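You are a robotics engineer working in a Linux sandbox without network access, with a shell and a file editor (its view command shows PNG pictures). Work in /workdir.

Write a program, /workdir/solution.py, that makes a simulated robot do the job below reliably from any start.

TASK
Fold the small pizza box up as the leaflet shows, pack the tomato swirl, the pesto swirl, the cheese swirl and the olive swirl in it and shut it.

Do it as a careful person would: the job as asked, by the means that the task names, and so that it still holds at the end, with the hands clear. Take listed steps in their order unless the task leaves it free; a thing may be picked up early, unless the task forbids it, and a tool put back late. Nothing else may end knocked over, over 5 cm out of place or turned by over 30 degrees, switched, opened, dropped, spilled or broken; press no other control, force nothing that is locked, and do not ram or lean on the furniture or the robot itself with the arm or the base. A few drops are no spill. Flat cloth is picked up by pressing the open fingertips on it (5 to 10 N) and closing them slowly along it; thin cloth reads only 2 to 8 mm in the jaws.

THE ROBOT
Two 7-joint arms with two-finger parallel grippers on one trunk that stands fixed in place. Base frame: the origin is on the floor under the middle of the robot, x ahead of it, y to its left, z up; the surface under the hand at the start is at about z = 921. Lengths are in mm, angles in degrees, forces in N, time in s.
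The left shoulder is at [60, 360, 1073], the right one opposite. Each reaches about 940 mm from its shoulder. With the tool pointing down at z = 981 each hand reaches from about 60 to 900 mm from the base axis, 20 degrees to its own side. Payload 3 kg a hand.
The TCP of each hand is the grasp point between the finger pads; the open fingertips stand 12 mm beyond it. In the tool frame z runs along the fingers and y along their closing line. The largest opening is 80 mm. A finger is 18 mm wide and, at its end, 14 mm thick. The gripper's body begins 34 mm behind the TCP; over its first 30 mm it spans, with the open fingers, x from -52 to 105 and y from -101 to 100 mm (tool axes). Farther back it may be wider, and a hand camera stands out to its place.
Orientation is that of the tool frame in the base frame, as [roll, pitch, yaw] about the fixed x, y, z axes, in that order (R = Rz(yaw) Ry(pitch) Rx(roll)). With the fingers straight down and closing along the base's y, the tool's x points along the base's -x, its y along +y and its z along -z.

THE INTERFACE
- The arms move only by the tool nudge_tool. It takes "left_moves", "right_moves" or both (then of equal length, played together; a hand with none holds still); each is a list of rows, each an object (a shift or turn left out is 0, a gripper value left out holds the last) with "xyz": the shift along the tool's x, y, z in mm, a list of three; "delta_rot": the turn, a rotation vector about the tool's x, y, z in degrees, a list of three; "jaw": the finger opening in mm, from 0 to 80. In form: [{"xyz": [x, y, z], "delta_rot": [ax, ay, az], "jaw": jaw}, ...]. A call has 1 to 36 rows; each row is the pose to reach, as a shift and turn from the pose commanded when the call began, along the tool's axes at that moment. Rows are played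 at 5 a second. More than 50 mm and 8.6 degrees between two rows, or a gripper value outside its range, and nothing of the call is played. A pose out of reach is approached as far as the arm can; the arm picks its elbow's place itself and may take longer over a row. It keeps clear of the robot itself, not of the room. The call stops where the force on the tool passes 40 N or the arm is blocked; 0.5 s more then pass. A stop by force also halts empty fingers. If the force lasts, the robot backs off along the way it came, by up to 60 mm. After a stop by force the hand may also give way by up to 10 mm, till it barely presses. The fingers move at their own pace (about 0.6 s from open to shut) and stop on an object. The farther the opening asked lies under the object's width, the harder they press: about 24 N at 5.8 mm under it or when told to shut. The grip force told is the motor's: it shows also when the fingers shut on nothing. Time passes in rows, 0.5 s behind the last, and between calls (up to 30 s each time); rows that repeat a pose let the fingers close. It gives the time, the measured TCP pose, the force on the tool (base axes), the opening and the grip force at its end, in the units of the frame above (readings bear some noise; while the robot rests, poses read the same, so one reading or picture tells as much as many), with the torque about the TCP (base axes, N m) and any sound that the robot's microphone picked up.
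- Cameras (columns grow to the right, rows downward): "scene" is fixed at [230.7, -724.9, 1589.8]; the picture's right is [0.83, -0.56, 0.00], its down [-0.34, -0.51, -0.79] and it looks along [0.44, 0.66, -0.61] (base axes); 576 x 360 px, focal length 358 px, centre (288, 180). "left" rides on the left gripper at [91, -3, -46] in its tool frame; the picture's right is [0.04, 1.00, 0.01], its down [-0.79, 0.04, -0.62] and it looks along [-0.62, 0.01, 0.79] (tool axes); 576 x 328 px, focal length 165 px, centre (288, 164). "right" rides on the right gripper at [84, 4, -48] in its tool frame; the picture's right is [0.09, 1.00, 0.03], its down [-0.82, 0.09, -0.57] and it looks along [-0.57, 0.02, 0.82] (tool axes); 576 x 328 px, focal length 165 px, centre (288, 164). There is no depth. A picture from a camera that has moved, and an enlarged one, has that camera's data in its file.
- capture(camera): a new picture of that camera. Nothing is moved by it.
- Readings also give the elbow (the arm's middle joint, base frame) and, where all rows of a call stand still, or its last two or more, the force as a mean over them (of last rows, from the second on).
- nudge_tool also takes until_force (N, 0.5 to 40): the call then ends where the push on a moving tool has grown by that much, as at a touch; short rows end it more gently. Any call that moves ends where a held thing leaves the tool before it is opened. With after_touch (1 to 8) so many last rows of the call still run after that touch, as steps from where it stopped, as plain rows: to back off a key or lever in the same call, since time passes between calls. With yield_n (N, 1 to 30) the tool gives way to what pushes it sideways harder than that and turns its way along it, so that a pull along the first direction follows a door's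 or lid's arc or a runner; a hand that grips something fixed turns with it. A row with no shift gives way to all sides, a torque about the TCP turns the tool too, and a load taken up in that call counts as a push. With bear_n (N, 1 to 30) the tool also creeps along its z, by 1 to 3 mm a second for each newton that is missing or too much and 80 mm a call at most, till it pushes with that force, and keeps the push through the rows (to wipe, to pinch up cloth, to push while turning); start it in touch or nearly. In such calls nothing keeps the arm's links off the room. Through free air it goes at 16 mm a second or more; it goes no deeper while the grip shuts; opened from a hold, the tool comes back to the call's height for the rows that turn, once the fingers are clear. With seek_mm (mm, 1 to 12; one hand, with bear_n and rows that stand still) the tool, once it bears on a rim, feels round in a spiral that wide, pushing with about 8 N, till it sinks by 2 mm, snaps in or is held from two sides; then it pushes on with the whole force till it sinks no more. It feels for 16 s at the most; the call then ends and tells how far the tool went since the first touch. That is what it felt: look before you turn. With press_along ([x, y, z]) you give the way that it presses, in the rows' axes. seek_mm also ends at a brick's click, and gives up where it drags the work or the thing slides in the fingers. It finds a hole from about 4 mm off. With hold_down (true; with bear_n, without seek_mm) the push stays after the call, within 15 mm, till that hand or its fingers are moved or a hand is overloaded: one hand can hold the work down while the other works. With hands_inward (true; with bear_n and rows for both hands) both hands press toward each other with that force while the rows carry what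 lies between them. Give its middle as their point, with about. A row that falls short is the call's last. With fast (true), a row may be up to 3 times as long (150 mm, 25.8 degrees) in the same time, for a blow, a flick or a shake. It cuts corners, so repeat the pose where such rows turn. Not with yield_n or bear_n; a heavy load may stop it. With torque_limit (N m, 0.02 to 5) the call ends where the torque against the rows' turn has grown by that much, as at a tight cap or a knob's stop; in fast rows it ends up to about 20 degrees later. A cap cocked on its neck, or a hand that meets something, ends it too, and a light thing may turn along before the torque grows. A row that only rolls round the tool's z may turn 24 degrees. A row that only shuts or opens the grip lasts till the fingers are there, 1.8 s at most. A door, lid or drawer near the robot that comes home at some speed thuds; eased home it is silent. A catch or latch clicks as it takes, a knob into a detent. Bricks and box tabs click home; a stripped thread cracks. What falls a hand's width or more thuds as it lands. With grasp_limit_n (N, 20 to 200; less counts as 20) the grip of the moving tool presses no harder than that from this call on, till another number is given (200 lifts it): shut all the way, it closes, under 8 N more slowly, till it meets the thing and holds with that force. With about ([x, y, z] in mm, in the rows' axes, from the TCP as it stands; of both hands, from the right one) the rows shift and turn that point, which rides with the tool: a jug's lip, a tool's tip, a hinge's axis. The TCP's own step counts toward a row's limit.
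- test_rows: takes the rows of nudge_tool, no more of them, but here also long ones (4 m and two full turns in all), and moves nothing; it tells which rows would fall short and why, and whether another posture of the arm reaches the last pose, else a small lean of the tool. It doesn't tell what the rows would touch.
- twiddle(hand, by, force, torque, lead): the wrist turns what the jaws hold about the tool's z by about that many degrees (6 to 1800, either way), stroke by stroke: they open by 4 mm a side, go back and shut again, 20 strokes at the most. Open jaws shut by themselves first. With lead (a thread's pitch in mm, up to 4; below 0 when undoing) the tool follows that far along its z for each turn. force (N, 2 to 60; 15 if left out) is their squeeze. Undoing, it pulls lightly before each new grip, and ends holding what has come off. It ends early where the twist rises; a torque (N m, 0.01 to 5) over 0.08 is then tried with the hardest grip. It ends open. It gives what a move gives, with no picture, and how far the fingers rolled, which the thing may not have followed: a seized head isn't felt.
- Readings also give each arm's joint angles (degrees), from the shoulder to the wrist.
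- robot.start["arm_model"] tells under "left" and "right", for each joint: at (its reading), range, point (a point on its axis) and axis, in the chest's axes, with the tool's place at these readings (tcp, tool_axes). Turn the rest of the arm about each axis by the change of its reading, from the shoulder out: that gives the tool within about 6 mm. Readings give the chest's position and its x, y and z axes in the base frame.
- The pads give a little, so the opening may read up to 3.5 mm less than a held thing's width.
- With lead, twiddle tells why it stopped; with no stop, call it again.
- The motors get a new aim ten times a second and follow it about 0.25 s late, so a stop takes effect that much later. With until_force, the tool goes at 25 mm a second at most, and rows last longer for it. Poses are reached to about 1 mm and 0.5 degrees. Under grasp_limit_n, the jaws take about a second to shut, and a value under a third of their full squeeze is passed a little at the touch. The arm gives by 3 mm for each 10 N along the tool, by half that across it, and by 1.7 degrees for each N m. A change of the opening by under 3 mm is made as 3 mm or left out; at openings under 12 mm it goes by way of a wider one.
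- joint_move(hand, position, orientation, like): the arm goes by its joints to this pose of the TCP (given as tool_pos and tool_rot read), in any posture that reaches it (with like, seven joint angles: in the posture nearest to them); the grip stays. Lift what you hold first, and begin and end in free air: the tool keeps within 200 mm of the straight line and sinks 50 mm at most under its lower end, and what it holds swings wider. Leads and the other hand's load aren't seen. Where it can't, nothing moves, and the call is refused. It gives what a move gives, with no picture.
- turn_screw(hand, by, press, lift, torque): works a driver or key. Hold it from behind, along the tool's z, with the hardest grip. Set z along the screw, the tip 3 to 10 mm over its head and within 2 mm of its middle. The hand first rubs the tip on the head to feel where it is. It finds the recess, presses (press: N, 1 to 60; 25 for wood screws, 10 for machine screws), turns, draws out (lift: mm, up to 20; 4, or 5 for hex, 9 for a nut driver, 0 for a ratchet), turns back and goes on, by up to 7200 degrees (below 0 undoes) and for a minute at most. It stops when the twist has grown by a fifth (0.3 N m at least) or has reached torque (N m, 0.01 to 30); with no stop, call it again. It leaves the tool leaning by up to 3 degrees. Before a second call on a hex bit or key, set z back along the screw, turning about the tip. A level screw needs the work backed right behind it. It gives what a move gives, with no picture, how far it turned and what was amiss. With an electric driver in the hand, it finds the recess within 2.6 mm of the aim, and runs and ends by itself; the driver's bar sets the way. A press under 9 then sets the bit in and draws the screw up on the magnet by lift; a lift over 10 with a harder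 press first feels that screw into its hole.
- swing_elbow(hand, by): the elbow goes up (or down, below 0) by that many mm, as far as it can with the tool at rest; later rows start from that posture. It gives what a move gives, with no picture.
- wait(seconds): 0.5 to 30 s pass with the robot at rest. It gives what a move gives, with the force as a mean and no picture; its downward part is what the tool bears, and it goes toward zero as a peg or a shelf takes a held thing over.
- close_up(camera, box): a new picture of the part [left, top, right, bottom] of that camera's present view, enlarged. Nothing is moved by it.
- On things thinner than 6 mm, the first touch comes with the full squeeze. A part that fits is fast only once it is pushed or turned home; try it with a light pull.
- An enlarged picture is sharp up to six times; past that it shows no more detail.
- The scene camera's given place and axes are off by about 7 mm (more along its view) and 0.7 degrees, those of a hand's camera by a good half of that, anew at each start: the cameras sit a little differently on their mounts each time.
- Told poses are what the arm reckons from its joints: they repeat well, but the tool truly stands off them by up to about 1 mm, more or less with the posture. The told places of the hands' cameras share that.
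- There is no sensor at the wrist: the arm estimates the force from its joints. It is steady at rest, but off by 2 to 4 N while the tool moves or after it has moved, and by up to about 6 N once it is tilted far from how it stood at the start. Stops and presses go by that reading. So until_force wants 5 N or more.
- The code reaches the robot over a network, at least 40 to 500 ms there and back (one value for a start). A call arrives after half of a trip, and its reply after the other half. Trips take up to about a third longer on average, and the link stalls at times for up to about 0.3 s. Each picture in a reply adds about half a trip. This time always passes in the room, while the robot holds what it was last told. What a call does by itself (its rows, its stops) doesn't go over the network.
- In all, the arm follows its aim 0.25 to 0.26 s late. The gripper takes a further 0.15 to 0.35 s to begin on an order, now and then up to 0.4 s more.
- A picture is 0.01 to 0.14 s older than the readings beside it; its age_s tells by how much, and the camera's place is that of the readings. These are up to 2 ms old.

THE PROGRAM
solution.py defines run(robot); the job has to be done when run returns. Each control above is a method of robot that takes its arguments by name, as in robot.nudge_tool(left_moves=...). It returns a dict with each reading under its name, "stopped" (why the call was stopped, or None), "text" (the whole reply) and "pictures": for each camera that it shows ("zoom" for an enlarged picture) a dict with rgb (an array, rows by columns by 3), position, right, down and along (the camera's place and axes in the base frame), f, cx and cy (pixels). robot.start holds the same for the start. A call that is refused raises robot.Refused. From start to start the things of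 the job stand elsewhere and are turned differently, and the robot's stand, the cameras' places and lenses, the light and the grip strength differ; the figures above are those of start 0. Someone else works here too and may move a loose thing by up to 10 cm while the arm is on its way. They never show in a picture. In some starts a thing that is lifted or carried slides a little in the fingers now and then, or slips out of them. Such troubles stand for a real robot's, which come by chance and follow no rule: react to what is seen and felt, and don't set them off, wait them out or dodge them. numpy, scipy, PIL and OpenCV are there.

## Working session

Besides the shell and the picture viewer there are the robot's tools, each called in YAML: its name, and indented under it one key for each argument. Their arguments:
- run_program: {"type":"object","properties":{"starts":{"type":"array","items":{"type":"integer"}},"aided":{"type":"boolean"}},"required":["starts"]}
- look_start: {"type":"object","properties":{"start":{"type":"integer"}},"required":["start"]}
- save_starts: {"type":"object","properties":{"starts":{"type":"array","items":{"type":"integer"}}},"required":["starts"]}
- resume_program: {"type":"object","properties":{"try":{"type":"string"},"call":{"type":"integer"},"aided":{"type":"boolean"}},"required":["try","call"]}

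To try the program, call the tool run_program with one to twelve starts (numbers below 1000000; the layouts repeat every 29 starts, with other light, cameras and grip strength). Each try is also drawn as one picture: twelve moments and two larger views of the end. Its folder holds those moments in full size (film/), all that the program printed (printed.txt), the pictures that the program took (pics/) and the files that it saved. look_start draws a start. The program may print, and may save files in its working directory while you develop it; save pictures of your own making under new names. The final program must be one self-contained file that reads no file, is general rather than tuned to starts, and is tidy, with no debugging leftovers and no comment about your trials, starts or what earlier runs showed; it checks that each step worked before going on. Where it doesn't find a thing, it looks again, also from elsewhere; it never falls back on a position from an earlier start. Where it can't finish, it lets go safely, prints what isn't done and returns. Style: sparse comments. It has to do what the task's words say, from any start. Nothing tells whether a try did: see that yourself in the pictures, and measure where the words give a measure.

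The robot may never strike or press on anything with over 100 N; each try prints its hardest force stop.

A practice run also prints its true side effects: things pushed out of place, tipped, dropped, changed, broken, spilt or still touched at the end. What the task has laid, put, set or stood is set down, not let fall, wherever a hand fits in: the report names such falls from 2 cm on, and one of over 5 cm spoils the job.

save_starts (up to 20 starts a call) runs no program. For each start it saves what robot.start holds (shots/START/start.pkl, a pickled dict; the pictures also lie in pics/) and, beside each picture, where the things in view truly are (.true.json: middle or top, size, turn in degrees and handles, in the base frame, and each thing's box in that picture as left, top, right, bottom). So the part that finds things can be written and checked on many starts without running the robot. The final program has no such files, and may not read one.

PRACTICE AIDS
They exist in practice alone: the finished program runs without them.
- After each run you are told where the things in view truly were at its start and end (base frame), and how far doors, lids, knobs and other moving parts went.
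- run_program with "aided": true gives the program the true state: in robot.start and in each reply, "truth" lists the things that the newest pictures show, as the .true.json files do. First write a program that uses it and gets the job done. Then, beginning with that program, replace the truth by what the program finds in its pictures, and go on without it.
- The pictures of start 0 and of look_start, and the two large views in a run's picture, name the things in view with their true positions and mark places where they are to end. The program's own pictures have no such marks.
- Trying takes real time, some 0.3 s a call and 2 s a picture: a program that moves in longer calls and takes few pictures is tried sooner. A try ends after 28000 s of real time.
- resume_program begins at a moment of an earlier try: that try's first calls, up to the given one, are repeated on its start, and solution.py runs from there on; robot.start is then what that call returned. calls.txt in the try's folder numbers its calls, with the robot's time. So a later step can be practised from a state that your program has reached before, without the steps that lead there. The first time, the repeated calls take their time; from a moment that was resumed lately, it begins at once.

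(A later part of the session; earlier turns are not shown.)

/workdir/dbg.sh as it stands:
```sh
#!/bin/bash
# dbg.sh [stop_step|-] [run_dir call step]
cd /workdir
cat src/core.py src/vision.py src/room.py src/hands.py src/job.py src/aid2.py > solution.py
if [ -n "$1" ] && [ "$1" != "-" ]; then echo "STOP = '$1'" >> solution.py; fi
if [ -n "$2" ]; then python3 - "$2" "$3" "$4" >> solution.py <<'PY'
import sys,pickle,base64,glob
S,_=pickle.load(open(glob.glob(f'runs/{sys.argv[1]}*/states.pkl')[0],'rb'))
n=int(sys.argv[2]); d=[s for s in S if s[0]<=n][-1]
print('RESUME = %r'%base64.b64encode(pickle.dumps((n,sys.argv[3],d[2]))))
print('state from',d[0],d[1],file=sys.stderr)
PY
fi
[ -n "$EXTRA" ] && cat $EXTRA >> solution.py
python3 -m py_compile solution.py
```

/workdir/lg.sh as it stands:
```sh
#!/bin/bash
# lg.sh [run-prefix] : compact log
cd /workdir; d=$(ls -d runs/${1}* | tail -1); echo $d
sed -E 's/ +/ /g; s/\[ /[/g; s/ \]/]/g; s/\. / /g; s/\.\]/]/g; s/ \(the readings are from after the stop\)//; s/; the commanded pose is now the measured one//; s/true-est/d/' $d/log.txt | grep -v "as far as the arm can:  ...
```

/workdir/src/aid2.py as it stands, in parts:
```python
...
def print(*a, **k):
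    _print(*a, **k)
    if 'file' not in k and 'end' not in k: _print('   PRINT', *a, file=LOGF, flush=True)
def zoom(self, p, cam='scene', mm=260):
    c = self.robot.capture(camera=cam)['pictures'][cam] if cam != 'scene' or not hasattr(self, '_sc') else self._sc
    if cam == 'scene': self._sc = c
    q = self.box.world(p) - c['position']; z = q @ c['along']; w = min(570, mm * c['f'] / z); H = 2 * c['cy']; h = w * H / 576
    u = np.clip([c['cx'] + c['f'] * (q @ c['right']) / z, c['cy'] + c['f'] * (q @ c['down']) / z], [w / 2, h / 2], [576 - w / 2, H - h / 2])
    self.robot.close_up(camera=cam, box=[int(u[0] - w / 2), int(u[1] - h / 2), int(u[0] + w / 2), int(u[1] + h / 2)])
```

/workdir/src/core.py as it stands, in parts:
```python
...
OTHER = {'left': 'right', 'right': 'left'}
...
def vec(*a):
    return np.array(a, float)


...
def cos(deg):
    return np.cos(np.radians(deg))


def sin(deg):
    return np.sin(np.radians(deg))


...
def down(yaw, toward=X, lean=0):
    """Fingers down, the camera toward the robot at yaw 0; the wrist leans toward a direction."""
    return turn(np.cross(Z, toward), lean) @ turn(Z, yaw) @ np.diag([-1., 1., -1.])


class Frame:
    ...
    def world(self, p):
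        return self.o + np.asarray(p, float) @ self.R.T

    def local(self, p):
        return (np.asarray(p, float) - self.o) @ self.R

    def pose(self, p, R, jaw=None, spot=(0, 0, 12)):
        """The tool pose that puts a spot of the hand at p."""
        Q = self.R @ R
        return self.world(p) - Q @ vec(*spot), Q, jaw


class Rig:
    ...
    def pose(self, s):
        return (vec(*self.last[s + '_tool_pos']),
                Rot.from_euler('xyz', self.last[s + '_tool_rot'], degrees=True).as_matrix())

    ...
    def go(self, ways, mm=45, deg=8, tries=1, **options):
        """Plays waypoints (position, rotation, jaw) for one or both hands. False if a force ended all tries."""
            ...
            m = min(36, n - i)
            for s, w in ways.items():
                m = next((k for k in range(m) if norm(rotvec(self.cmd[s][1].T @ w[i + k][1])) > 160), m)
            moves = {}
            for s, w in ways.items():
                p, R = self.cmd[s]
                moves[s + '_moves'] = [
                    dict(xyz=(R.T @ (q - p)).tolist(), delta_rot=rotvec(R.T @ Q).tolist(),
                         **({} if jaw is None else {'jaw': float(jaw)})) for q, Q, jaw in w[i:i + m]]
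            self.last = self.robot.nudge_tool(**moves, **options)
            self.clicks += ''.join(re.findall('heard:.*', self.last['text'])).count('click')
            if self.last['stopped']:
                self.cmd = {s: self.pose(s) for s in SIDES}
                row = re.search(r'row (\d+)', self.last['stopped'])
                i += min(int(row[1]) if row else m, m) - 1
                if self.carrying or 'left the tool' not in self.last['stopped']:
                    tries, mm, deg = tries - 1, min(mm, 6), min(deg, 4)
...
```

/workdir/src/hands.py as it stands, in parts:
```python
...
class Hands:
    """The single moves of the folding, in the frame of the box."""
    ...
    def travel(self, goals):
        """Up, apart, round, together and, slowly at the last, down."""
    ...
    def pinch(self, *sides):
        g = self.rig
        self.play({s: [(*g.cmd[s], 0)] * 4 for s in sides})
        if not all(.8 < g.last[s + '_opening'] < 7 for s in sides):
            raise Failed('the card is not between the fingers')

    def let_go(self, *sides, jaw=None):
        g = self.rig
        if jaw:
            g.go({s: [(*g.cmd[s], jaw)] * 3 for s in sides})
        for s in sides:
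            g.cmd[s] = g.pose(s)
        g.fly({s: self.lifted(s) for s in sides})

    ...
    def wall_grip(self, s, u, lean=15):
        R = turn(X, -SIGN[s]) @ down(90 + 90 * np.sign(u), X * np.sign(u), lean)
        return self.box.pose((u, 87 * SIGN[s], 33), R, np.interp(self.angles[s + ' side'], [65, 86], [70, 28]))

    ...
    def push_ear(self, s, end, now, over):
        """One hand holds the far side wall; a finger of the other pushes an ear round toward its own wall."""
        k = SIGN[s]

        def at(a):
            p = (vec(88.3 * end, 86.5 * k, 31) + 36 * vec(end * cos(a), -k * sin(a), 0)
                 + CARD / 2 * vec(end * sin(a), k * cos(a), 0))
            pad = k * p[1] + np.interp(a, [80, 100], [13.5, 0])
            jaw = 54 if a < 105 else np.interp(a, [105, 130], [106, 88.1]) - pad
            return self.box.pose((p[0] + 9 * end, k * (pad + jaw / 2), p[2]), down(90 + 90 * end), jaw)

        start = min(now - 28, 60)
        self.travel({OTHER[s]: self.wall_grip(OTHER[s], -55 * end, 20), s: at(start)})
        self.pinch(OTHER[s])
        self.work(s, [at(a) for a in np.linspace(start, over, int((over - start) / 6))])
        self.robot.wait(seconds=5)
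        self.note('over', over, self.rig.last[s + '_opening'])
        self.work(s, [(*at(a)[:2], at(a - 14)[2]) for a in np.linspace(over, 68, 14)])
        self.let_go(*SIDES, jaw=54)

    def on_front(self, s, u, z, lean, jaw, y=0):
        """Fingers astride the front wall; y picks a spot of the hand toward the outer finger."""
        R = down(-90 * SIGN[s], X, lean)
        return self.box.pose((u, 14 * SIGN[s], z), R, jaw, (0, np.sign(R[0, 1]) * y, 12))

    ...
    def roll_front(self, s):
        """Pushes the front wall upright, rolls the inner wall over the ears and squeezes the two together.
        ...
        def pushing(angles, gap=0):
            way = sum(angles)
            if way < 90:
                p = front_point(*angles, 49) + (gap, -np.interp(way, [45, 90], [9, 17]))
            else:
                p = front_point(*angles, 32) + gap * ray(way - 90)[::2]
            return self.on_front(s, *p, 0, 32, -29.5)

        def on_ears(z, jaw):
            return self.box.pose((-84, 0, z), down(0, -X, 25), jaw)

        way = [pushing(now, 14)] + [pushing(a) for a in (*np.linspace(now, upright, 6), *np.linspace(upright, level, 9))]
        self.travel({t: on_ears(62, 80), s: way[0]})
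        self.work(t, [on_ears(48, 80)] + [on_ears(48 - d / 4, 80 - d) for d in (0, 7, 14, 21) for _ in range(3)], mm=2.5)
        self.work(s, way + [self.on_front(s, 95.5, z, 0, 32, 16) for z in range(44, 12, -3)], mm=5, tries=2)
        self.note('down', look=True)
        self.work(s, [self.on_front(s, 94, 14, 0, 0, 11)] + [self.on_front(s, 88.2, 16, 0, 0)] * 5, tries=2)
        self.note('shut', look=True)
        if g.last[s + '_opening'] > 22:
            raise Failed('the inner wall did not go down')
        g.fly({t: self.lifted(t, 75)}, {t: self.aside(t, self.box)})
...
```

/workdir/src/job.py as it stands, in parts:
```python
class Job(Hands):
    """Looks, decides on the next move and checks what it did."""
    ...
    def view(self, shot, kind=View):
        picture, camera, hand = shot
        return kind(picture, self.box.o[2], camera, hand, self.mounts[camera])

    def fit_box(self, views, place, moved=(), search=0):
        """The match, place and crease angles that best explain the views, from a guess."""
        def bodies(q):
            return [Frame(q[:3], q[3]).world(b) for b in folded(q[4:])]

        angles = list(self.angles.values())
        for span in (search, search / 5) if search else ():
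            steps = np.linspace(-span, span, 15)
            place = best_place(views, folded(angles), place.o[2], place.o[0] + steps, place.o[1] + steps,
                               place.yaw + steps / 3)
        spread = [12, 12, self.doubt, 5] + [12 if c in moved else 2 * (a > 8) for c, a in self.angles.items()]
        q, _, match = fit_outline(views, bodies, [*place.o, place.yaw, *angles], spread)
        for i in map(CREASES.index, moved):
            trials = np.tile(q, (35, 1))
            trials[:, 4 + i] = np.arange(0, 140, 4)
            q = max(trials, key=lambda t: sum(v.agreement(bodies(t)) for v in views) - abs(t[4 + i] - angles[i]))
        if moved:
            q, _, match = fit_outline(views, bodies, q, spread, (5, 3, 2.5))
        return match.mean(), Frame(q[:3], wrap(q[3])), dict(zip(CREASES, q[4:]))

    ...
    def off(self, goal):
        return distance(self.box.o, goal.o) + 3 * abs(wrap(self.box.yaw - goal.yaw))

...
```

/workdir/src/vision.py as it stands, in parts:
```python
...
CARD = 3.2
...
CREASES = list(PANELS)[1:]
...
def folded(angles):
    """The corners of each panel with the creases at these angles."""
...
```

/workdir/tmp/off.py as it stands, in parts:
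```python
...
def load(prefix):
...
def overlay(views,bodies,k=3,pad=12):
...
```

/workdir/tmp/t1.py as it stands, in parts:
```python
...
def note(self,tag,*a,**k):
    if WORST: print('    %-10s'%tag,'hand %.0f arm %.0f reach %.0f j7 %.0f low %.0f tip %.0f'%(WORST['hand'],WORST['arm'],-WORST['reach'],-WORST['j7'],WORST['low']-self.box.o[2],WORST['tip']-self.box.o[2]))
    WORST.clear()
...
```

```bash
cd /workdir && ./lg.sh 079_start2912 200 | sed -n '/==== fold_lid/,/==== pack/p' | grep -v elbow | head -70;  ./lg.sh 079_start2920 200 | sed -n '/==== fold_lid/,/==== pack/p' | grep -B4 -A4 "fell short"; ls tmp/x*.py | tail -3; cat $(ls -t tmp/x*.py | head -1)
```

```text
296 730 ==== fold_lid
296 730 >> carry left
306 755 SEEN 0.82 [531.9 -104.2 926.4] -44.9 d [4.1 0.2 -0.4] -0.1 rbe 106/96
306 755 >> tilt left -244 82 42 0 left wing
312 772 bite | l [-257.9 95.2 5.5] F [-5 2 18] j0.0 | r [-243.7 -96.3 18.1] F [-0 -11 -1] j50.9
315 780 top | l [-257.7 95.3 5.4] F [-5 1 18] j0.0 | d [5.7 1.7 -0.4] -0.2 tilt 1 ls 90 lbe 98 rs 91 rbe 96
322 793 SEEN 0.95 [536.8 -105.7 926.4] -44.3 d [0.4 -0.1 -0.4] -0.2 *lw -3/0 rbe 106/96 *rw 1/1
322 793 >> tilt left -244 82 42 1 left wing
327 809 bite | l [-258.7 95.2 5.3] F [-4 3 18] j0.0 | r [-243.7 -96.5 17] F [1 -11 -1] j50.9
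330 817 top | l [-258.7 96 5.8] F [-4 5 20] j0.0 | d [1.5 27.9 -0.4] 0.0 tilt 43 back 2 ls 90 lbe 98 lw 43 rs 91 rbe 96 rw 37
337 830 SEEN 0.95 [537.3 -104.2 926.4] -44.1 d [1.5 -0.1 -0.4] -0.4 ls 95/90 *lw 15/17 rbe 106/96 *rw 17/15
337 830 >> tilt_tray left flap
346 854 top | l [-325.2 0.1 5.1] F [-3 -2 18] j0.0 | d [-103.5 -1.4 167.6] 0.1 tilt 48 front 89 top 90 inner 89 flap 49 lw 17 rs 89 rbe 95 rw 15
354 871 SEEN 0.94 [535.9 -104.8 926.4] -44.0 d [1.6 -0.1 -0.4] -0.1 *flap 30/21 ls 94/90 rbe 106/95
354 871 >> fold_over left 34 30 124 flap
361 895 over 123.7 | l [-307.5 0.3 28] F [-7 -0 -1] j0.0 | r [-189.3 1.2 3.5] F [-1 -5 17] j0.0
367 906 SEEN 0.85 [537.8 -106.5 926.4] -43.9 d [-0.6 0.1 -0.4] -0.4 *flap 44/68 rbe 106/95 rw 21/15
367 906 >> fold_over left 34 44 124 flap
373 928 over 123.7 | l [-306.5 -0.1 28.6] F [-5 -0 1] j0.0 | r [-190 0.5 3.4] F [-1 -8 19] j0.0
379 939 SEEN 0.86 [537.8 -106.6 926.4] -43.8 d [-0.4 -0.1 -0.4] -0.2 *flap 55/72 rbe 106/95 rw 20/15
379 939 >> fold_over left 34 55 130 flap
385 961 over 129.7 | l [-304.3 0.4 26.3] F [-6 0 3] j0.0 | r [-190.7 0.6 3.5] F [-1 -8 18] j0.0
391 974 SEEN 0.82 [538 -107 926.4] -43.8 d [-0.8 0 -0.4] -0.3 *flap 60/76 rbe 106/95 rw 21/15
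391 974 >> fold_over left 34 60 136 flap
397 996 over 135.7 | l [-300.9 -1.5 23.1] F [-6 -1 0] j0.0 | r [-189 -0 3.6] F [-0 -7 17] j0.0
403 1007 SEEN 0.86 [538.2 -107.2 926.4] -43.8 d [-0.9 -0.2 -0.4] -0.3 *flap 69/81 rbe 107/95 rw 20/15
403 1007 >> fold_over left 34 17 170 left wing
409 1027 over 170.3 | l [-278.2 58.7 9.6] F [-2 5 3] j0.0 | r [-209.4 -41.4 3.6] F [-1 -6 19] j0.0
414 1034 SEEN 0.89 [537.3 -106.8 926.4] -43.3 d [-0.5 0.1 -0.4] -0.5 flap 70/81 *lw 86/99 rbe 107/95 rw 23/15
414 1034 >> fold_over left 34 86 172 left wing
420 1054 over 172.0 | l [-278.5 57 8.1] F [-0 3 1] j0.0 | r [-208.6 -41.6 3.6] F [-0 -7 18] j0.0
425 1060 SEEN 0.87 [537.6 -106.8 926.4] -43.3 d [-0.4 0 -0.4] -0.4 flap 70/81 *lw 92/103 rbe 107/95 rw 23/15
425 1060 >> fold_over right 34 23 172 right wing
431 1080 over 172.0 | l [-277.4 44 4] F [-4 5 17] j0.0 | r [-209.3 -56.8 9.7] F [-0 -3 5] j0.0
436 1087 SEEN 0.88 [545.4 -101.9 926.4] -42.0 d [-0.5 -0.1 -0.4] -0.1 flap 70/81 lw 95/103 rbe 107/95 *rw 89/97
436 1087 ==== pack
279 676 over 166.2 | l [-278.5 58.6 11.1] F [-3 3 1] j0.0 | r [-209.3 -41 4.3] F [-2 -7 18] j0.0
284 682 SEEN 0.93 [531.1 -260.1 933.9] -47.5 d [-0.1 1 0.1] 0.1 *lw 93/96
284 682 >> fold_over right 34 20 167 right wing
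289 ! None right hand out of reach, approached as far as the arm can: row 22 (row 22: the arm would meet the other arm; short by 3.0 mm and 0.0 degrees)
 PRINT A move failed: the right hand fell short of its pose
290 695 failed | l [-277.3 43.7 4] F [-3 2 15] j0.0 | r [-208.7 -66.8 23.7] F [0 -3 6] j0.0 | d [2.6 9.8 0.1] 1.8 flap 76 ls 89 lbe 93 lw 96 rs 89 rbe 94 rw 132
293 elbow right [-34 -73 44 149 49 92 -58] [20 -48 10 154 11 66 -22] [-111.9, -405.9, 1347.1]
295 702 SEEN 0.94 [543.3 -253.8 933.9] -48.8 d [-0.1 1.1 0.1] -0.1 *rw 69/71
295 702 >> fold_over right 34 69 167 right wing
tmp/x4.py
tmp/x5.py
tmp/x6.py

def run(robot):
    self = Job(robot); g = self.rig; s = 'left'; rng = np.random.default_rng(0)
    sw = self.see_swirls(self.room.board)
    for (q, views), d in zip(sw, (-2.5, -3.3, -4.1, -5)):
        p, R, _ = self.grasp_for(q, [o for o, _ in sw if o is not q]); w = q[3]
        self.travel({s: (p + Z * 45, R, w + 11)}); self.work(s, [(p, R)], mm=8); out = []
        for rep in range(25):
            r = robot.nudge_tool(left_moves=[dict(jaw=float(w + d))] * 2); a = r['left_opening'] - w; st = r['stopped']
            r = robot.wait(seconds=1); b = r['left_opening'] - w
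            out.append('%.1f%s%s' % (-a, '>%.1f' % -b if abs(a - b) > .5 else '', '!' * bool(st)))
            self.work(s, [(p, R, w + 11)] * 2 + [(p + R[:, 1] * rng.uniform(-1, 1), R, w + 11)] * 2)
        _log(self, d, *out, r['left_gripper_force'])
        self.let_go(s)
    self.see_swirls(self.room.board)
```

```bash
cd /workdir && cat tmp/off.py; cat tmp/mont.py; ls -la --time-style=full-iso runs/079_start2912 runs/078_start1 | head -24
```

```text
import pickle,sys,time,glob,json,re
from PIL import Image
for f in ['core','vision','room','hands','job']: exec(open(f'/workdir/src/{f}.py').read())
np.set_printoptions(precision=1,suppress=True,linewidth=220)
Hands.note=lambda *a,**k:None
class R0: start=pickle.load(open('/workdir/shots/26/start.pkl','rb'))
def readpic(f):
    j=json.load(open(f.replace('.png','.json'))); j=j.get('camera',j) if isinstance(j.get('camera'),dict) else j
    return dict(j,rgb=np.array(Image.open(f).convert('RGB')))
def load(prefix):
    d=sorted(glob.glob(f'/workdir/runs/{prefix}*'))[-1]; S,sh=pickle.load(open(d+'/states.pkl','rb'))
    fs=sorted([f for f in glob.glob(d+'/pics/*.png') if 'zoom' not in f],key=lambda f:int(f.split('/')[-1].split('_')[0]))
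    cams=[f.split('_')[-1][:-4] for f in fs]; want=[x[1] for x in sh]
    o=max(i for i in range(0,5) if cams[i:i+len(want)]==want)
    shots={}; T={}
    for f,(n,c,r,t) in zip(fs[o:],sh):
        hand=(vec(*r[c+'_tool_pos']),Rot.from_euler('xyz',r[c+'_tool_rot'],degrees=True).as_matrix(),r[c+'_opening']) if c in SIDES else None
        shots[n]=(f,c,hand); T[n]=t
    def job(n):
        j=Job(R0); x=dict([s for s in S if s[0]<=n][-1][2]); x['box']=Frame(*x['box']); r=x['room']; x['room']=r and Room(Frame(*r[0]),r[1],r[2]); j.__dict__.update(x); return j
    return job,lambda n:(readpic(shots[n][0]),*shots[n][1:]),T,shots
def overlay(views,bodies,k=3,pad=12):
    out=[]
    for v in views:
        im=cv2.resize(np.clip(v.rgb*1.4,0,255).astype(np.uint8),None,fx=k,fy=k,interpolation=cv2.INTER_CUBIC)
        px=[v.project(b) for b in bodies]; i,j,t,n=v.outline(px); A=np.vstack(px); P=A[i]+t*(A[j]-A[i]); gap=v.edges(P,n,3)
        for p,g in zip(P,gap): cv2.circle(im,tuple((p*k).astype(int).tolist()),1,(0,255,0) if abs(g)<1.5 else (255,0,255),-1)
        lo=np.maximum(P.min(0)-pad,0).astype(int)*k; hi=(P.max(0)+pad).astype(int)*k; out.append(im[lo[1]:hi[1],lo[0]:hi[0]])
    H=max(o.shape[0] for o in out); Image.fromarray(np.hstack([np.pad(o,((0,H-o.shape[0]),(0,4),(0,0))) for o in out])).save('/workdir/tmp/v.png')
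exec(open('/workdir/tmp/off.py').read())
job,shot,T,shots=load(sys.argv[1])
fs=[shots[int(n)][0] for n in sys.argv[2:]]
c=2 if len(fs) in (2,4) else min(3,len(fs))
im=Image.new('RGB',(576*c,330*((len(fs)+c-1)//c)))
for i,f in enumerate(fs): im.paste(Image.open(f),(576*(i%c),330*(i//c)))
im.save('/workdir/tmp/v.png')
runs/078_start1:
total 1700
drwxr-xr-x  4 agent agent    4096 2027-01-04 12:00:55.673500941 +0000 .
drwxr-xr-x 93 agent agent    4096 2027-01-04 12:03:54.565508486 +0000 ..
-rw-r--r--  1 agent agent   15137 1970-01-01 00:00:00.000000000 +0000 calls.txt
drwxr-xr-x  2 agent agent    4096 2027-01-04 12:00:55.645500939 +0000 film
-rw-r--r--  1 agent agent 1628248 1970-01-01 00:00:00.000000000 +0000 film.png
-rw-r--r--  1 agent agent    1227 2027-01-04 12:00:22.401499537 +0000 log.txt
drwxr-xr-x  2 agent agent    4096 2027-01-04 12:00:22.307175286 +0000 pics
-rw-r--r--  1 agent agent       0 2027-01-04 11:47:59.550924516 +0000 printed.txt
-rw-r--r--  1 agent agent   72890 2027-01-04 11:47:59.231747197 +0000 solution.py

runs/079_start2912:
total 2584
drwxr-xr-x  4 agent agent    4096 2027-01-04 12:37:57.753594664 +0000 .
drwxr-xr-x 93 agent agent    4096 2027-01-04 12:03:54.565508486 +0000 ..
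-rw-r--r--  1 agent agent   12415 1970-01-01 00:00:00.000000000 +0000 calls.txt
drwxr-xr-x  2 agent agent    4096 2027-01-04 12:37:57.705594662 +0000 film
-rw-r--r--  1 agent agent 1834138 1970-01-01 00:00:00.000000000 +0000 film.png
-rw-r--r--  1 agent agent   21689 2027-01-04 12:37:19.261593041 +0000 log.txt
drwxr-xr-x  2 agent agent   12288 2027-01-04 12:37:19.169593037 +0000 pics
-rw-r--r--  1 agent agent     394 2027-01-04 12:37:19.261593041 +0000 printed.txt
-rw-r--r--  1 agent agent   69378 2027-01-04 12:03:52.134921216 +0000 solution.py
-rw-r--r--  1 agent agent  663844 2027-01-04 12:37:19.261593041 +0000 states.pkl
```

```bash
cd /workdir
cat > tmp/o1.py <<'E'
exec(open('/workdir/tmp/off.py').read())
job,shot,T,shots=load('079_start2912')
j=job(367); vs=[j.view(shot(n)) for n in (366,367)]
A=dict(j.angles); A['flap']=68
overlay(vs,[j.box.world(b) for b in folded(A.values())],k=3)
for v in vs: print(j.box.local(v.eye))
E
python3 tmp/o1.py
```

```text
[-191.3  189.7  228.9]
[-193.9 -180.9  224.5]
```

View /workdir/tmp/v.png

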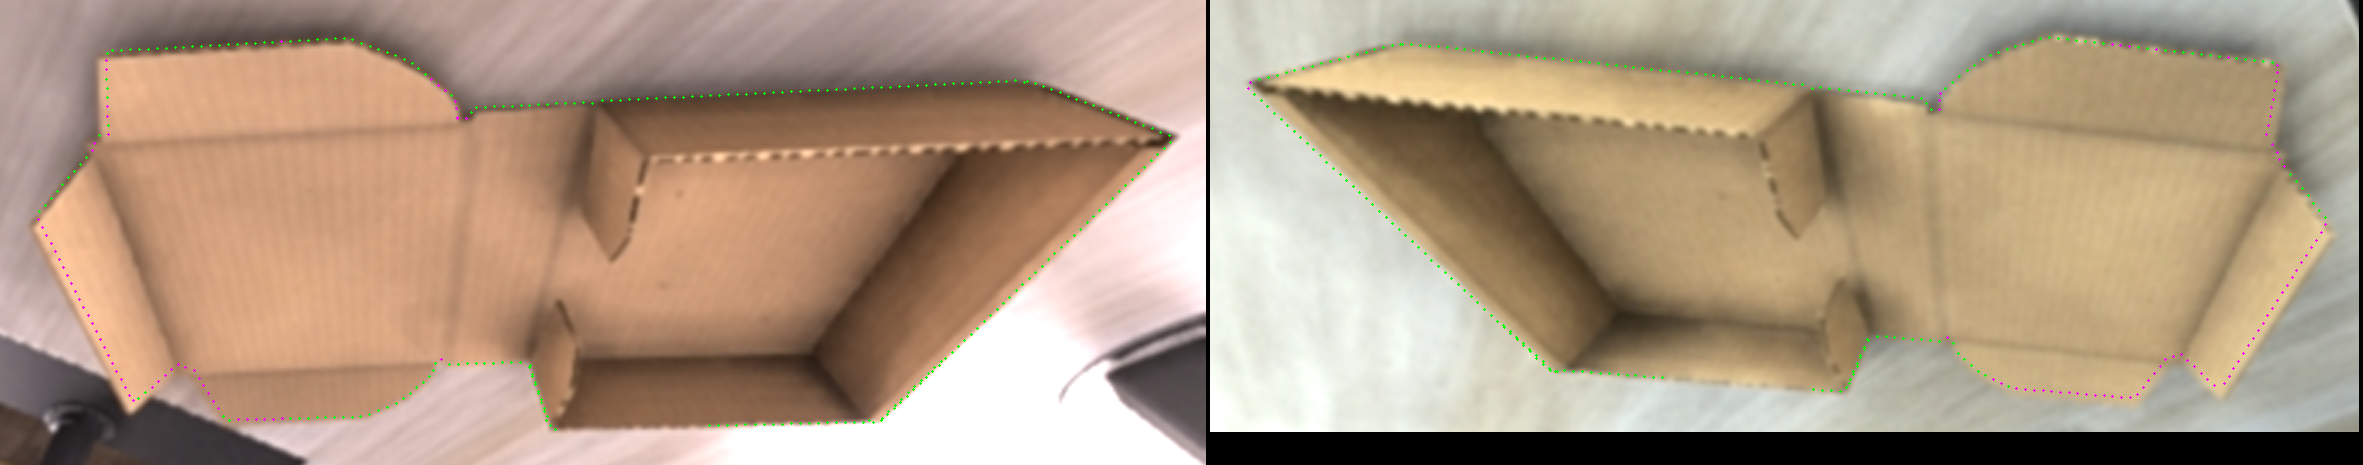

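```bash
cd /workdir && python3 - <<'E'
import re
p='src/job.py'; s=open(p).read()
s=s.replace("""        spread = [12, 12, self.doubt, 5] + [12 if c in moved else 2 * (a > 8) for c, a in self.angles.items()]
""","""        bent = {c for c, a in self.angles.items() if a > 8}
        bent |= {'back'} if bent else set()
        spread = [12, 12, self.doubt, 5] + [12 if c in moved else 2 * (c in bent) for c in CREASES]
""")
open(p,'w').write(s)
p='src/core.py'; s=open(p).read()
s=s.replace("{'jaw': float(jaw)}","{'jaw': float(np.clip(jaw, 0, 80))}")
open(p,'w').write(s)
E
cat > tmp/o1.py <<'E'
exec(open('/workdir/tmp/off.py').read())
job,shot,T,shots=load('079_start2912')
for n,c,e in ((354,'flap',18),(367,'flap',71),(379,'flap',71),(414,'left wing',98),(436,'right wing',98)):
    j=job(n-1); vs=[j.view(shot(k)) for k in (n-1,n)]
    j.angles[c]=e; m,f,A=j.fit_box(vs,j.box,(c,))
    print(n,'%.2f'%m,{k:round(v,1) for k,v in A.items() if k in ('back','flap','left wing','right wing')},[(k,T[n][k]['now']) for k in ('back wall','lid','lid flap') if k in T[n]])
E
python3 tmp/o1.py
cat > tmp/x7.py <<'E'

def run(robot):
    self = Job(robot); g = self.rig; s = 'right'; k = -1; end = 1
    def at(a):
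        p = (vec(88.3 * end, 86.5 * k, 31) + 36 * vec(end * cos(a), -k * sin(a), 0) + CARD / 2 * vec(end * sin(a), k * cos(a), 0))
        pad = k * p[1] + np.interp(a, [80, 100], [13.5, 0])
        jaw = 54 if a < 105 else np.interp(a, [105, 130], [106, 88.1]) - pad
        return self.box.pose((p[0] + 9 * end, k * (pad + jaw / 2), p[2]), down(90 + 90 * end), jaw)
    self.travel({OTHER[s]: self.wall_grip(OTHER[s], -55 * end, 20), s: at(-28)})
    self.pinch(OTHER[s])
    for a in range(0, 100, 12):
        ok = g.go({s: [at(a - 6), at(a)]})
        self.note('a', a, look=True)
        if a in (48, 72) or not ok: zoom(self, (115, -60, 20), 'scene', 200)
        if not ok: break
    self.robot.capture(camera='right')
E
EXTRA=tmp/x7.py ./dbg.sh - 079_start2903 156 fold_ears
```

```text
354 0.96 {'back': np.float64(1.4), 'flap': np.float64(18.0), 'left wing': np.float64(12.9), 'right wing': np.float64(14.1)} [('back wall', 2.8), ('lid', -2.0), ('lid flap', 21.4)]
367 0.94 {'back': np.float64(2.4), 'flap': np.float64(67.0), 'left wing': np.float64(12.2), 'right wing': np.float64(13.6)} [('back wall', 2.8), ('lid', -1.1), ('lid flap', 67.5)]
379 0.95 {'back': np.float64(2.3), 'flap': np.float64(70.8), 'left wing': np.float64(12.2), 'right wing': np.float64(13.9)} [('back wall', 2.9), ('lid', -1.1), ('lid flap', 72.2)]
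414 0.96 {'back': np.float64(2.0), 'flap': np.float64(78.5), 'left wing': np.float64(98.8), 'right wing': np.float64(15.6)} [('back wall', 3.0), ('lid', -1.1), ('lid flap', 80.7)]
436 0.95 {'back': np.float64(1.4), 'flap': np.float64(77.4), 'left wing': np.float64(102.2), 'right wing': np.float64(96.1)} [('back wall', 2.6), ('lid', -1.1), ('lid flap', 80.7)]state from 156 push_ear
```

resume_program:
  try: "079_start2903"
  call: 156
  aided: true

```text
start 2903: the program ran to its end; ended at 401 s after 26 calls; force stops 1, the hardest at 40 N; side effects: bake box right side is still touched; bake box left front ear is still touched; picture: runs/080_start2903/film.png
truly, at the start (base frame, mm): small pizza box middle [647.0, -19.0, 931.0], turned -160.0 degrees; tomato swirl middle [786.0, 349.0, 954.0], turned 4.0 degrees; small pizza box inside top [648.0, -20.0, 933.0], turned -160.0 degrees; pesto swirl middle [674.0, 263.0, 954.0], turned -36.0 degrees; cheese swirl middle [797.0, 252.0, 954.0], turned 139.0 degrees; olive swirl middle [666.0, 343.0, 954.0], turned 43.0 degrees; small pizza box right side middle [542.0, -58.0, 931.0], turned to 0.0 degrees (shut 90.0, open 0.0); small pizza box right back ear middle [583.0, -167.0, 931.0], turned to 0.0 degrees (shut 90.0, open 0.0); small pizza box right front ear middle [501.0, 52.0, 931.0], turned to -0.0 degrees (shut 90.0, open 0.0); small pizza box back wall middle [688.0, -129.0, 931.0], turned to -0.0 degrees (shut 90.0, open 0.0); small pizza box inner wall middle [586.0, 145.0, 931.0], turned to -0.0 degrees (shut 90.0, open 0.0); small pizza box front wall middle [606.0, 91.0, 931.0], turned to -0.0 degrees (shut 90.0, open 0.0); small pizza box wall top middle [596.0, 118.0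, 931.0], turned to -0.0 degrees (shut 90.0, open 0.0); small pizza box right lid wing middle [633.0, -272.0, 931.0], turned to 0.0 degrees (shut 90.0, open 0.0); small pizza box left side middle [752.0, 20.0, 931.0], turned to 0.0 degrees (shut 90.0, open 0.0); small pizza box lid middle [727.0, -234.0, 931.0], turned to 0.0 degrees (shut 90.0, open 0.0)
truly, at the end (base frame, mm): small pizza box middle [504.0, 2.0, 934.0], turned 55.0 degrees; tomato swirl middle [786.0, 349.0, 954.0], turned 4.0 degrees; small pizza box inside top [503.0, 3.0, 936.0], turned 55.0 degrees; pesto swirl middle [674.0, 263.0, 954.0], turned -36.0 degrees; cheese swirl middle [797.0, 252.0, 954.0], turned 139.0 degrees; olive swirl middle [666.0, 343.0, 954.0], turned 43.0 degrees; small pizza box left front ear middle [554.0, -107.0, 960.0], turned to 57.5 degrees (shut 90.0, open 0.0); small pizza box right back ear middle [458.0, 140.0, 957.0], turned to -0.8 degrees (shut 90.0, open 0.0); small pizza box right side middle [553.0, 73.0, 960.0], turned to 89.7 degrees (shut 90.0, open 0.0); small pizza box front wall middle [600.0, -66.0, 936.0], turned to -3.0 degrees (shut 90.0, open 0.0); small pizza box wall top middle [624.0, -82.0, 935.0], turned to 0.7 degrees (shut 90.0, open 0.0); small pizza box back wall middle [408.0, 69.0, 932.0], turned to 1.5 degrees (shut 90.0, open 0.0); small pizza box left side middle [455.0, -67.0, 959.0], turned to 93.9 degrees (shut 90.0, open 0.0); small pizza box inner wall middle [647.0, -98.0, 935.0], turned to 1.1 degrees (shut 90.0, open 0.0); small pizza box right front ear middle [609.0, -2.0, 962.0], turned to 87.7 degrees (shut 90.0, open 0.0); small pizza box right lid wing middle [372.0, 219.0, 932.0], turned to 1.4 degrees (shut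 90.0, open 0.0)
truly, parts that move: small pizza box right side turns from 90 (shut) to 0 (open) degrees: 0 at the start, -0.1 to 137.3 on the way, 89.7 at the end; small pizza box right back ear turns from 90 (shut) to 0 (open) degrees: 0 at the start, -5.6 to 1.2 on the way, -0.8 at the end; small pizza box right front ear turns from 90 (shut) to 0 (open) degrees: -0 at the start, -5.6 to 149.8 on the way, 87.7 at the end; small pizza box back wall turns from 90 (shut) to 0 (open) degrees: -0 at the start, -0.1 to 14 on the way, 1.5 at the end; small pizza box inner wall turns from 90 (shut) to 0 (open) degrees: -0 at the start, -0 to 1.2 on the way, 1.1 at the end; small pizza box front wall turns from 90 (shut) to 0 (open) degrees: -0 at the start, -9.2 to 1.5 on the way, -3 at the end; small pizza box wall top turns from 90 (shut) to 0 (open) degrees: -0 at the start, -0.1 to 6 on the way, 0.7 at the end; small pizza box right lid wing turns from 90 (shut) to 0 (open) degrees: 0 at the start, -0.1 to 4.2 on the way, 1.4 at the end
```

```bash
cd /workdir && ./lg.sh; ls runs/080*/pics
```

```text
runs/080_start2903
161 385 a 0.0 | l [-55.3 86.2 34.2] F [1 -1 3] j3.0 | r [133.4 -127.9 32.9] F [-2 -1 2] j53.6 | d [2 -0.2 0] 0.5 ls 89 lfe 88 rs 86 rfe 6
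163 387 a 12.0 | l [-55.2 86.4 34.2] F [2 0 3] j3.0 | r [132.9 -120.3 32.7] F [-1 -2 2] j53.6 | d [2 -0.2 0] 0.5 ls 89 lfe 88 rs 92 rfe 11
165 388 a 24.0 | l [-55.5 86.6 34.2] F [0 2 3] j3.0 | r [130.7 -113.7 31.7] F [0 -1 1] j53.6 | d [1.9 -0 0] 0.6 ls 89 lfe 88 rs 94 rfe 21
167 390 a 36.0 | l [-55.7 87.1 34.1] F [-2 3 3] j3.0 | r [128.5 -108.3 31.8] F [3 -4 2] j53.3 | d [1.4 0.6 0] 0.5 ls 90 lfe 88 rs 96 rfe 28
169 392 a 48.0 | l [-56.3 87.8 34.4] F [-6 5 3] j3.0 | r [125.5 -102.8 32.6] F [7 -7 2] j52.5 | d [0.9 1.7 0] 0.2 tilt 1 front -3 top 2 ls 90 lfe 88 rs 98 rfe 33
173 394 a 60.0 | l [-56.9 88.8 34.7] F [-8 6 4] j3.0 | r [121.7 -99.3 33.1] F [10 -9 4] j52.2 | d [0.1 2.9 0] -0.1 tilt 1 front -5 top 3 ls 91 lfe 88 rs 98 rfe 39
175 396 a 72.0 | l [-57.8 90 34.8] F [-11 8 5] j3.0 | r [117 -96.4 33.8] F [15 -10 4] j52.2 | d [-1.8 4.2 0] -0.8 tilt 1 front -7 top 4 ls 92 lfe 88 rs 99 rfe 43
178 398 a 84.0 | l [-59 90.8 35.2] F [-16 12 6] j3.3 | r [112.4 -93.8 34.9] F [21 -15 8] j51.1 | d [-3.2 4.8 0] -1.3 tilt 2 front -9 top 6 back 2 ls 92 lfe 88 rs 100 rfe 48
179 ! stopped in row 2 (right hand): the force on the tool passed its limit at 40 N
180 400 a 96.0 | l [-61.8 94.4 34.8] F [-1 2 0] j3.0 | r [110 -88.7 35.8] F [1 -1 0] j53.6 | d [-4.3 7.1 0] 0.0 tilt 1 front -3 ls 90 lfe 88 rs 94 rfe 56
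193_right.json
193_right.png
199_scene.json
199_scene.png
201_scene.json
201_scene.png
203_scene.json
203_scene.png
205_scene.json
205_scene.png
207_scene.json
207_scene.png
208_scene.json
208_scene.png
209_zoom.json
209_zoom.png
211_scene.json
211_scene.png
213_scene.json
213_scene.png
214_zoom.json
214_zoom.png
216_scene.json
216_scene.png
218_scene.json
218_scene.png
219_zoom.json
219_zoom.png
220_right.json
220_right.png
```

```bash
cd /workdir && python3 - <<'E'
p='src/hands.py'; s=open(p).read()
old=s[s.index("        def at(a):\n            p = (vec(88.3 * end"):s.index("        start = min(now - 28, 60)")]
new='''        def at(a):
            # A low push far out keeps the wall from tipping inward, which would jam the ear on the floor.
            radius, z, lean = (np.interp(a, [70, 100], span) for span in ((51, 36), (14, 31), (10, 0)))
            u = 88.3 + radius * cos(a) + CARD / 2 * sin(a)
            pad = 86.5 - radius * sin(a) + CARD / 2 * cos(a) + np.interp(a, [70, 100], [13.5, 0])
            jaw = 54 if a < 105 else np.interp(a, [105, 130], [106, 88.1]) - pad
            return self.box.pose(((u + 9) * end, k * (pad + jaw / 2), z), down(90 + 90 * end, Y * k, lean), jaw)

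'''
s=s.replace(old,new)
s=s.replace("start = min(now - 28, 60)","start = min(now - 22, 60)")
open(p,'w').write(s)
open('tmp/x7.py','w').write('''
def run(robot):
    self = Job(robot); g = self.rig; s = 'right'; k = -1; end = 1
    if 1:
'''+new+'''    self.travel({OTHER[s]: self.wall_grip(OTHER[s], -55 * end, 20), s: at(-22)})
    self.pinch(OTHER[s]); self.note('a', look=True)
    for a in range(0, 125, 12):
        ok = g.go({s: [at(a - 6), at(a)]})
        self.note('a', a, look=True)
        if not ok: break
''')
E
EXTRA=tmp/x7.py ./dbg.sh - 079_start2903 156 fold_ears
```

```text
state from 156 push_ear
```

resume_program:
  try: "079_start2903"
  call: 156
  aided: true

```text
start 2903: the program ran to its end; ended at 404 s after 26 calls; force stops 0; side effects: bake box right side is still touched; bake box left side is still touched; bake box left front ear is still touched; picture: runs/081_start2903/film.png
truly, at the start (base frame, mm): small pizza box middle [647.0, -19.0, 931.0], turned -160.0 degrees; tomato swirl middle [786.0, 349.0, 954.0], turned 4.0 degrees; small pizza box inside top [648.0, -20.0, 933.0], turned -160.0 degrees; pesto swirl middle [674.0, 263.0, 954.0], turned -36.0 degrees; cheese swirl middle [797.0, 252.0, 954.0], turned 139.0 degrees; olive swirl middle [666.0, 343.0, 954.0], turned 43.0 degrees; small pizza box right side middle [542.0, -58.0, 931.0], turned to 0.0 degrees (shut 90.0, open 0.0); small pizza box right back ear middle [583.0, -167.0, 931.0], turned to 0.0 degrees (shut 90.0, open 0.0); small pizza box right front ear middle [501.0, 52.0, 931.0], turned to -0.0 degrees (shut 90.0, open 0.0); small pizza box back wall middle [688.0, -129.0, 931.0], turned to -0.0 degrees (shut 90.0, open 0.0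); small pizza box inner wall middle [586.0, 145.0, 931.0], turned to -0.0 degrees (shut 90.0, open 0.0); small pizza box front wall middle [606.0, 91.0, 931.0], turned to -0.0 degrees (shut 90.0, open 0.0); small pizza box wall top middle [596.0, 118.0, 931.0], turned to -0.0 degrees (shut 90.0, open 0.0); small pizza box right lid wing middle [633.0, -272.0, 931.0], turned to 0.0 degrees (shut 90.0, open 0.0); small pizza box left side middle [752.0, 20.0, 931.0], turned to 0.0 degrees (shut 90.0, open 0.0); small pizza box lid middle [727.0, -234.0, 931.0], turned to 0.0 degrees (shut 90.0, open 0.0)
truly, at the end (base frame, mm): small pizza box middle [504.0, -6.0, 931.0], turned 55.0 degrees; tomato swirl middle [786.0, 349.0, 954.0], turned 4.0 degrees; small pizza box inside top [503.0, -5.0, 933.0], turned 55.0 degrees; pesto swirl middle [674.0, 263.0, 954.0], turned -36.0 degrees; cheese swirl middle [797.0, 252.0, 954.0], turned 139.0 degrees; olive swirl middle [666.0, 343.0, 954.0], turned 43.0 degrees; small pizza box left front ear middle [528.0, -103.0, 961.0], turned to 117.7 degrees (shut 90.0, open 0.0); small pizza box right back ear middle [459.0, 132.0, 957.0], turned to -0.8 degrees (shut 90.0, open 0.0); small pizza box right side middle [554.0, 65.0, 957.0], turned to 88.8 degrees (shut 90.0, open 0.0); small pizza box left side middle [452.0, -81.0, 957.0], turned to 80.3 degrees (shut 90.0, open 0.0); small pizza box front wall middle [600.0, -74.0, 931.0], turned to 0.0 degrees (shut 90.0, open 0.0); small pizza box wall top middle [624.0, -90.0, 931.0], turned to 1.3 degrees (shut 90.0, open 0.0); small pizza box back wall middle [408.0, 61.0, 931.0], turned to -0.0 degrees (shut 90.0, open 0.0); small pizza box inner wall middle [647.0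, -107.0, 932.0], turned to 0.5 degrees (shut 90.0, open 0.0); small pizza box right front ear middle [610.0, -10.0, 958.0], turned to 87.7 degrees (shut 90.0, open 0.0); small pizza box right lid wing middle [372.0, 211.0, 932.0], turned to 1.4 degrees (shut 90.0, open 0.0)
truly, parts that move: small pizza box right side turns from 90 (shut) to 0 (open) degrees: 0 at the start, 0 to 89 on the way, 88.8 at the end; small pizza box right back ear turns from 90 (shut) to 0 (open) degrees: 0 at the start, -0.8 to 0 on the way, -0.8 at the end; small pizza box right front ear turns from 90 (shut) to 0 (open) degrees: -0 at the start, -0 to 87.7 on the way, 87.7 at the end; small pizza box back wall turns from 90 (shut) to 0 (open) degrees: -0 at the start, -0 to -0 on the way, -0 at the end; small pizza box inner wall turns from 90 (shut) to 0 (open) degrees: -0 at the start, -0 to 0.5 on the way, 0.5 at the end; small pizza box front wall turns from 90 (shut) to 0 (open) degrees: -0 at the start, -0 to -0 on the way, 0 at the end; small pizza box wall top turns from 90 (shut) to 0 (open) degrees: -0 at the start, -0 to 1.3 on the way, 1.3 at the end; small pizza box right lid wing turns from 90 (shut) to 0 (open) degrees: 0 at the start, 0 to 1.4 on the way, 1.4 at the end
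```

```bash
cd /workdir && ./lg.sh
```

```text
runs/081_start2903
160 384 a | l [-55 87.3 34] F [-1 1 3] j3.0 | r [143.5 -147.6 14] F [-1 -1 0] j54.0 | d [1.5 0.5 0] 0.1 ls 89 lfe 88 rs 80
162 386 a 0.0 | l [-55 87.3 34] F [-2 0 4] j3.0 | r [148.4 -128.4 14.2] F [0 -1 0] j54.0 | d [1.6 0.8 0] 0.4 ls 89 lfe 88 rs 80 rfe 8
164 388 a 12.0 | l [-55.1 87.4 34] F [-1 1 2] j3.0 | r [147.7 -117.5 14.2] F [0 -2 1] j54.0 | d [1.6 0.8 0] 0.4 ls 89 lfe 88 rs 87 rfe 14
166 389 a 24.0 | l [-55 87.3 34] F [-1 1 2] j3.0 | r [144.8 -107.8 14.1] F [-0 -2 0] j54.0 | d [1.6 0.8 0] 0.4 ls 89 lfe 88 rs 89 rfe 24
168 391 a 36.0 | l [-55 87.3 34] F [-1 1 2] j3.0 | r [139.8 -98.3 14.1] F [1 -1 -0] j54.0 | d [1.6 0.8 0] 0.4 ls 89 lfe 88 rs 90 rfe 37
170 393 a 48.0 | l [-55 87.3 33.9] F [-3 1 6] j3.0 | r [132.9 -90.3 14.5] F [1 -1 -1] j54.0 | d [1.6 0.8 0] 0.4 ls 89 lfe 88 rs 90 rfe 48
172 394 a 60.0 | l [-55 87.3 34] F [-2 1 3] j3.0 | r [124.6 -83.4 13.8] F [0 -1 0] j54.0 | d [1.4 0.6 0] 0.2 ls 89 lfe 88 rs 91 rfe 61
174 396 a 72.0 | l [-55 87.3 33.9] F [-2 1 4] j3.0 | r [113.9 -78.5 15.6] F [1 -1 0] j54.0 | d [1.4 0.4 0] 0.2 ls 89 lfe 88 rs 90 rfe 74
176 398 a 84.0 | l [-55 87.3 33.9] F [-2 1 3] j3.0 | r [104.3 -77.2 22.1] F [1 -1 -1] j54.0 | d [1.4 0.4 0] 0.2 ls 89 lfe 88 rs 87 rfe 86
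178 399 a 96.0 | l [-55 87.3 33.9] F [-4 1 6] j3.0 | r [95.3 -77 29.5] F [1 -1 -1] j54.0 | d [1.2 0.3 0] 0.2 ls 89 lfe 88 rs 83 rfe 97
180 401 a 108.0 | l [-55 87.2 33.9] F [-2 0 3] j3.0 | r [87.9 -78.2 31.4] F [1 0 -0] j51.1 | d [1 -0.1 0] -0.1 ls 89 lfe 88 rs 79 rfe 107
182 404 a 120.0 | l [-55 87.3 33.9] F [-2 1 3] j3.0 | r [81 -75 31] F [0 -0 -2] j41.1 | d [1 -0.1 0] -0.1 ls 89 lfe 88 rs 80 rfe 118
```

```bash
cd /workdir && python3 - <<'E'
p='src/hands.py'; s=open(p).read()
old=s[s.index("        way = [pushing(now, 14)] + [pushing(a)"):s.index("        self.travel({t: on_ears(62, 80), s: way[0]})")]
new='''        if now[1:].sum() < 60:
            way = [pushing(now, 14), *map(pushing, np.linspace(now, upright, 6)),
                   *map(pushing, np.linspace(upright, level, 9))]
        else:
            way = [self.on_front(s, 95.5 + 38 * cos(a), 38, 25, 50, 25) for a in range(0, 91, 10)]
            way += [self.on_front(s, 95.5, 41, lean, 50, 25) for lean in (20, 15, 10)]
            way += [self.on_front(s, 95.5, 44, 10, jaw, jaw / 2) for jaw in (44, 44, 38, 38, 32, 32)]
'''
s=s.replace(old,new)
open(p,'w').write(s)
open('tmp/x7.py','w').write('''
def seat(self, s):
    def at(z, lean, jaw): return self.on_front(s, 88.2, z, lean, jaw)
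    for w in ([(12,0,0)]*2, [(10,-8,0)]*2, [(10,-8,15)]*4, [(5,-8,15)], [(2,-8,15)], [(2,-11,15)], [(2,-4,15)], [(2,0,15)], [(-4,0,15)]*3):
        self.work(s, [at(*x) for x in w], mm=2, deg=3, tries=2); self.note('seat', w[0], look=True)
    self.work(s, [at(14, 0, 15)] + [at(14, 0, jaw) for jaw in (24, 40, 64) for _ in range(2)])
    self.let_go(s, jaw=64)
Hands.seat_tabs = seat
_work = Hands.work
def work(self, s, way, **k):
    if len(way) > 25:
        for i in range(0, len(way), 5): _work(self, s, way[i:i + 5], **k); self.note('w', i, look=True)
    else: _work(self, s, way, **k)
Hands.work = work
def run(robot):
    self = Job(robot)
    self.roll_front('right'); self.note('end', look=True)
''')
E
EXTRA=tmp/x7.py ./dbg.sh - 079_start2903 237 fold_front
```

```text
state from 237 roll_front
```

resume_program:
  try: "079_start2903"
  call: 237
  aided: true

```text
start 2903: the program ran to its end; ended at 661 s after 41 calls; force stops 1, the hardest at 42 N; side effects: none; picture: runs/082_start2903/film.png
truly, at the start (base frame, mm): small pizza box middle [647.0, -19.0, 931.0], turned -160.0 degrees; tomato swirl middle [786.0, 349.0, 954.0], turned 4.0 degrees; small pizza box inside top [648.0, -20.0, 933.0], turned -160.0 degrees; pesto swirl middle [674.0, 263.0, 954.0], turned -36.0 degrees; cheese swirl middle [797.0, 252.0, 954.0], turned 139.0 degrees; olive swirl middle [666.0, 343.0, 954.0], turned 43.0 degrees; small pizza box right side middle [542.0, -58.0, 931.0], turned to 0.0 degrees (shut 90.0, open 0.0); small pizza box right back ear middle [583.0, -167.0, 931.0], turned to 0.0 degrees (shut 90.0, open 0.0); small pizza box right front ear middle [501.0, 52.0, 931.0], turned to -0.0 degrees (shut 90.0, open 0.0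); small pizza box back wall middle [688.0, -129.0, 931.0], turned to -0.0 degrees (shut 90.0, open 0.0); small pizza box inner wall middle [586.0, 145.0, 931.0], turned to -0.0 degrees (shut 90.0, open 0.0); small pizza box front wall middle [606.0, 91.0, 931.0], turned to -0.0 degrees (shut 90.0, open 0.0); small pizza box wall top middle [596.0, 118.0, 931.0], turned to -0.0 degrees (shut 90.0, open 0.0); small pizza box right lid wing middle [633.0, -272.0, 931.0], turned to 0.0 degrees (shut 90.0, open 0.0); small pizza box left side middle [752.0, 20.0, 931.0], turned to 0.0 degrees (shut 90.0, open 0.0); small pizza box lid middle [727.0, -234.0, 931.0], turned to 0.0 degrees (shut 90.0, open 0.0)
truly, at the end (base frame, mm): small pizza box middle [506.0, 29.0, 931.0], turned 61.0 degrees; tomato swirl middle [786.0, 349.0, 954.0], turned 4.0 degrees; small pizza box inside top [505.0, 30.0, 933.0], turned 61.0 degrees; pesto swirl middle [674.0, 263.0, 954.0], turned -36.0 degrees; cheese swirl middle [797.0, 252.0, 954.0], turned 139.0 degrees; olive swirl middle [666.0, 343.0, 954.0], turned 43.0 degrees; small pizza box inner wall middle [593.0, -19.0, 987.0], turned to 68.6 degrees (shut 90.0, open 0.0); small pizza box wall top middle [614.0, -31.0, 975.0], turned to 40.3 degrees (shut 90.0, open 0.0); small pizza box left front ear middle [556.0, -69.0, 961.0], turned to 84.3 degrees (shut 90.0, open 0.0); small pizza box front wall middle [600.0, -23.0, 952.0], turned to 52.0 degrees (shut 90.0, open 0.0); small pizza box right front ear middle [615.0, 39.0, 961.0], turned to 86.1 degrees (shut 90.0, open 0.0); small pizza box left side middle [463.0, -51.0, 957.0], turned to 80.7 degrees (shut 90.0, open 0.0); small pizza box right side middle [550.0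, 108.0, 957.0], turned to 80.4 degrees (shut 90.0, open 0.0); small pizza box left back ear middle [402.0, 15.0, 961.0], turned to 97.1 degrees (shut 90.0, open 0.0); small pizza box right back ear middle [463.0, 124.0, 961.0], turned to 97.6 degrees (shut 90.0, open 0.0); small pizza box back wall middle [404.0, 85.0, 931.0], turned to -0.0 degrees (shut 90.0, open 0.0)
truly, parts that move: small pizza box right side turns from 90 (shut) to 0 (open) degrees: 0 at the start, 0 to 92 on the way, 80.4 at the end; small pizza box right back ear turns from 90 (shut) to 0 (open) degrees: 0 at the start, -0.8 to 166.6 on the way, 97.6 at the end; small pizza box right front ear turns from 90 (shut) to 0 (open) degrees: -0 at the start, -0 to 90.7 on the way, 86.1 at the end; small pizza box back wall turns from 90 (shut) to 0 (open) degrees: -0 at the start, -2.2 to 1.5 on the way, -0 at the end; small pizza box inner wall turns from 90 (shut) to 0 (open) degrees: -0 at the start, -0 to 117.1 on the way, 68.6 at the end; small pizza box front wall turns from 90 (shut) to 0 (open) degrees: -0 at the start, -8.2 to 90.5 on the way, 52 at the end; small pizza box wall top turns from 90 (shut) to 0 (open) degrees: -0 at the start, -0 to 71.4 on the way, 40.3 at the end; small pizza box right lid wing turns from 90 (shut) to 0 (open) degrees: 0 at the start, 0 to 1.4 on the way, 1.4 at the end
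```

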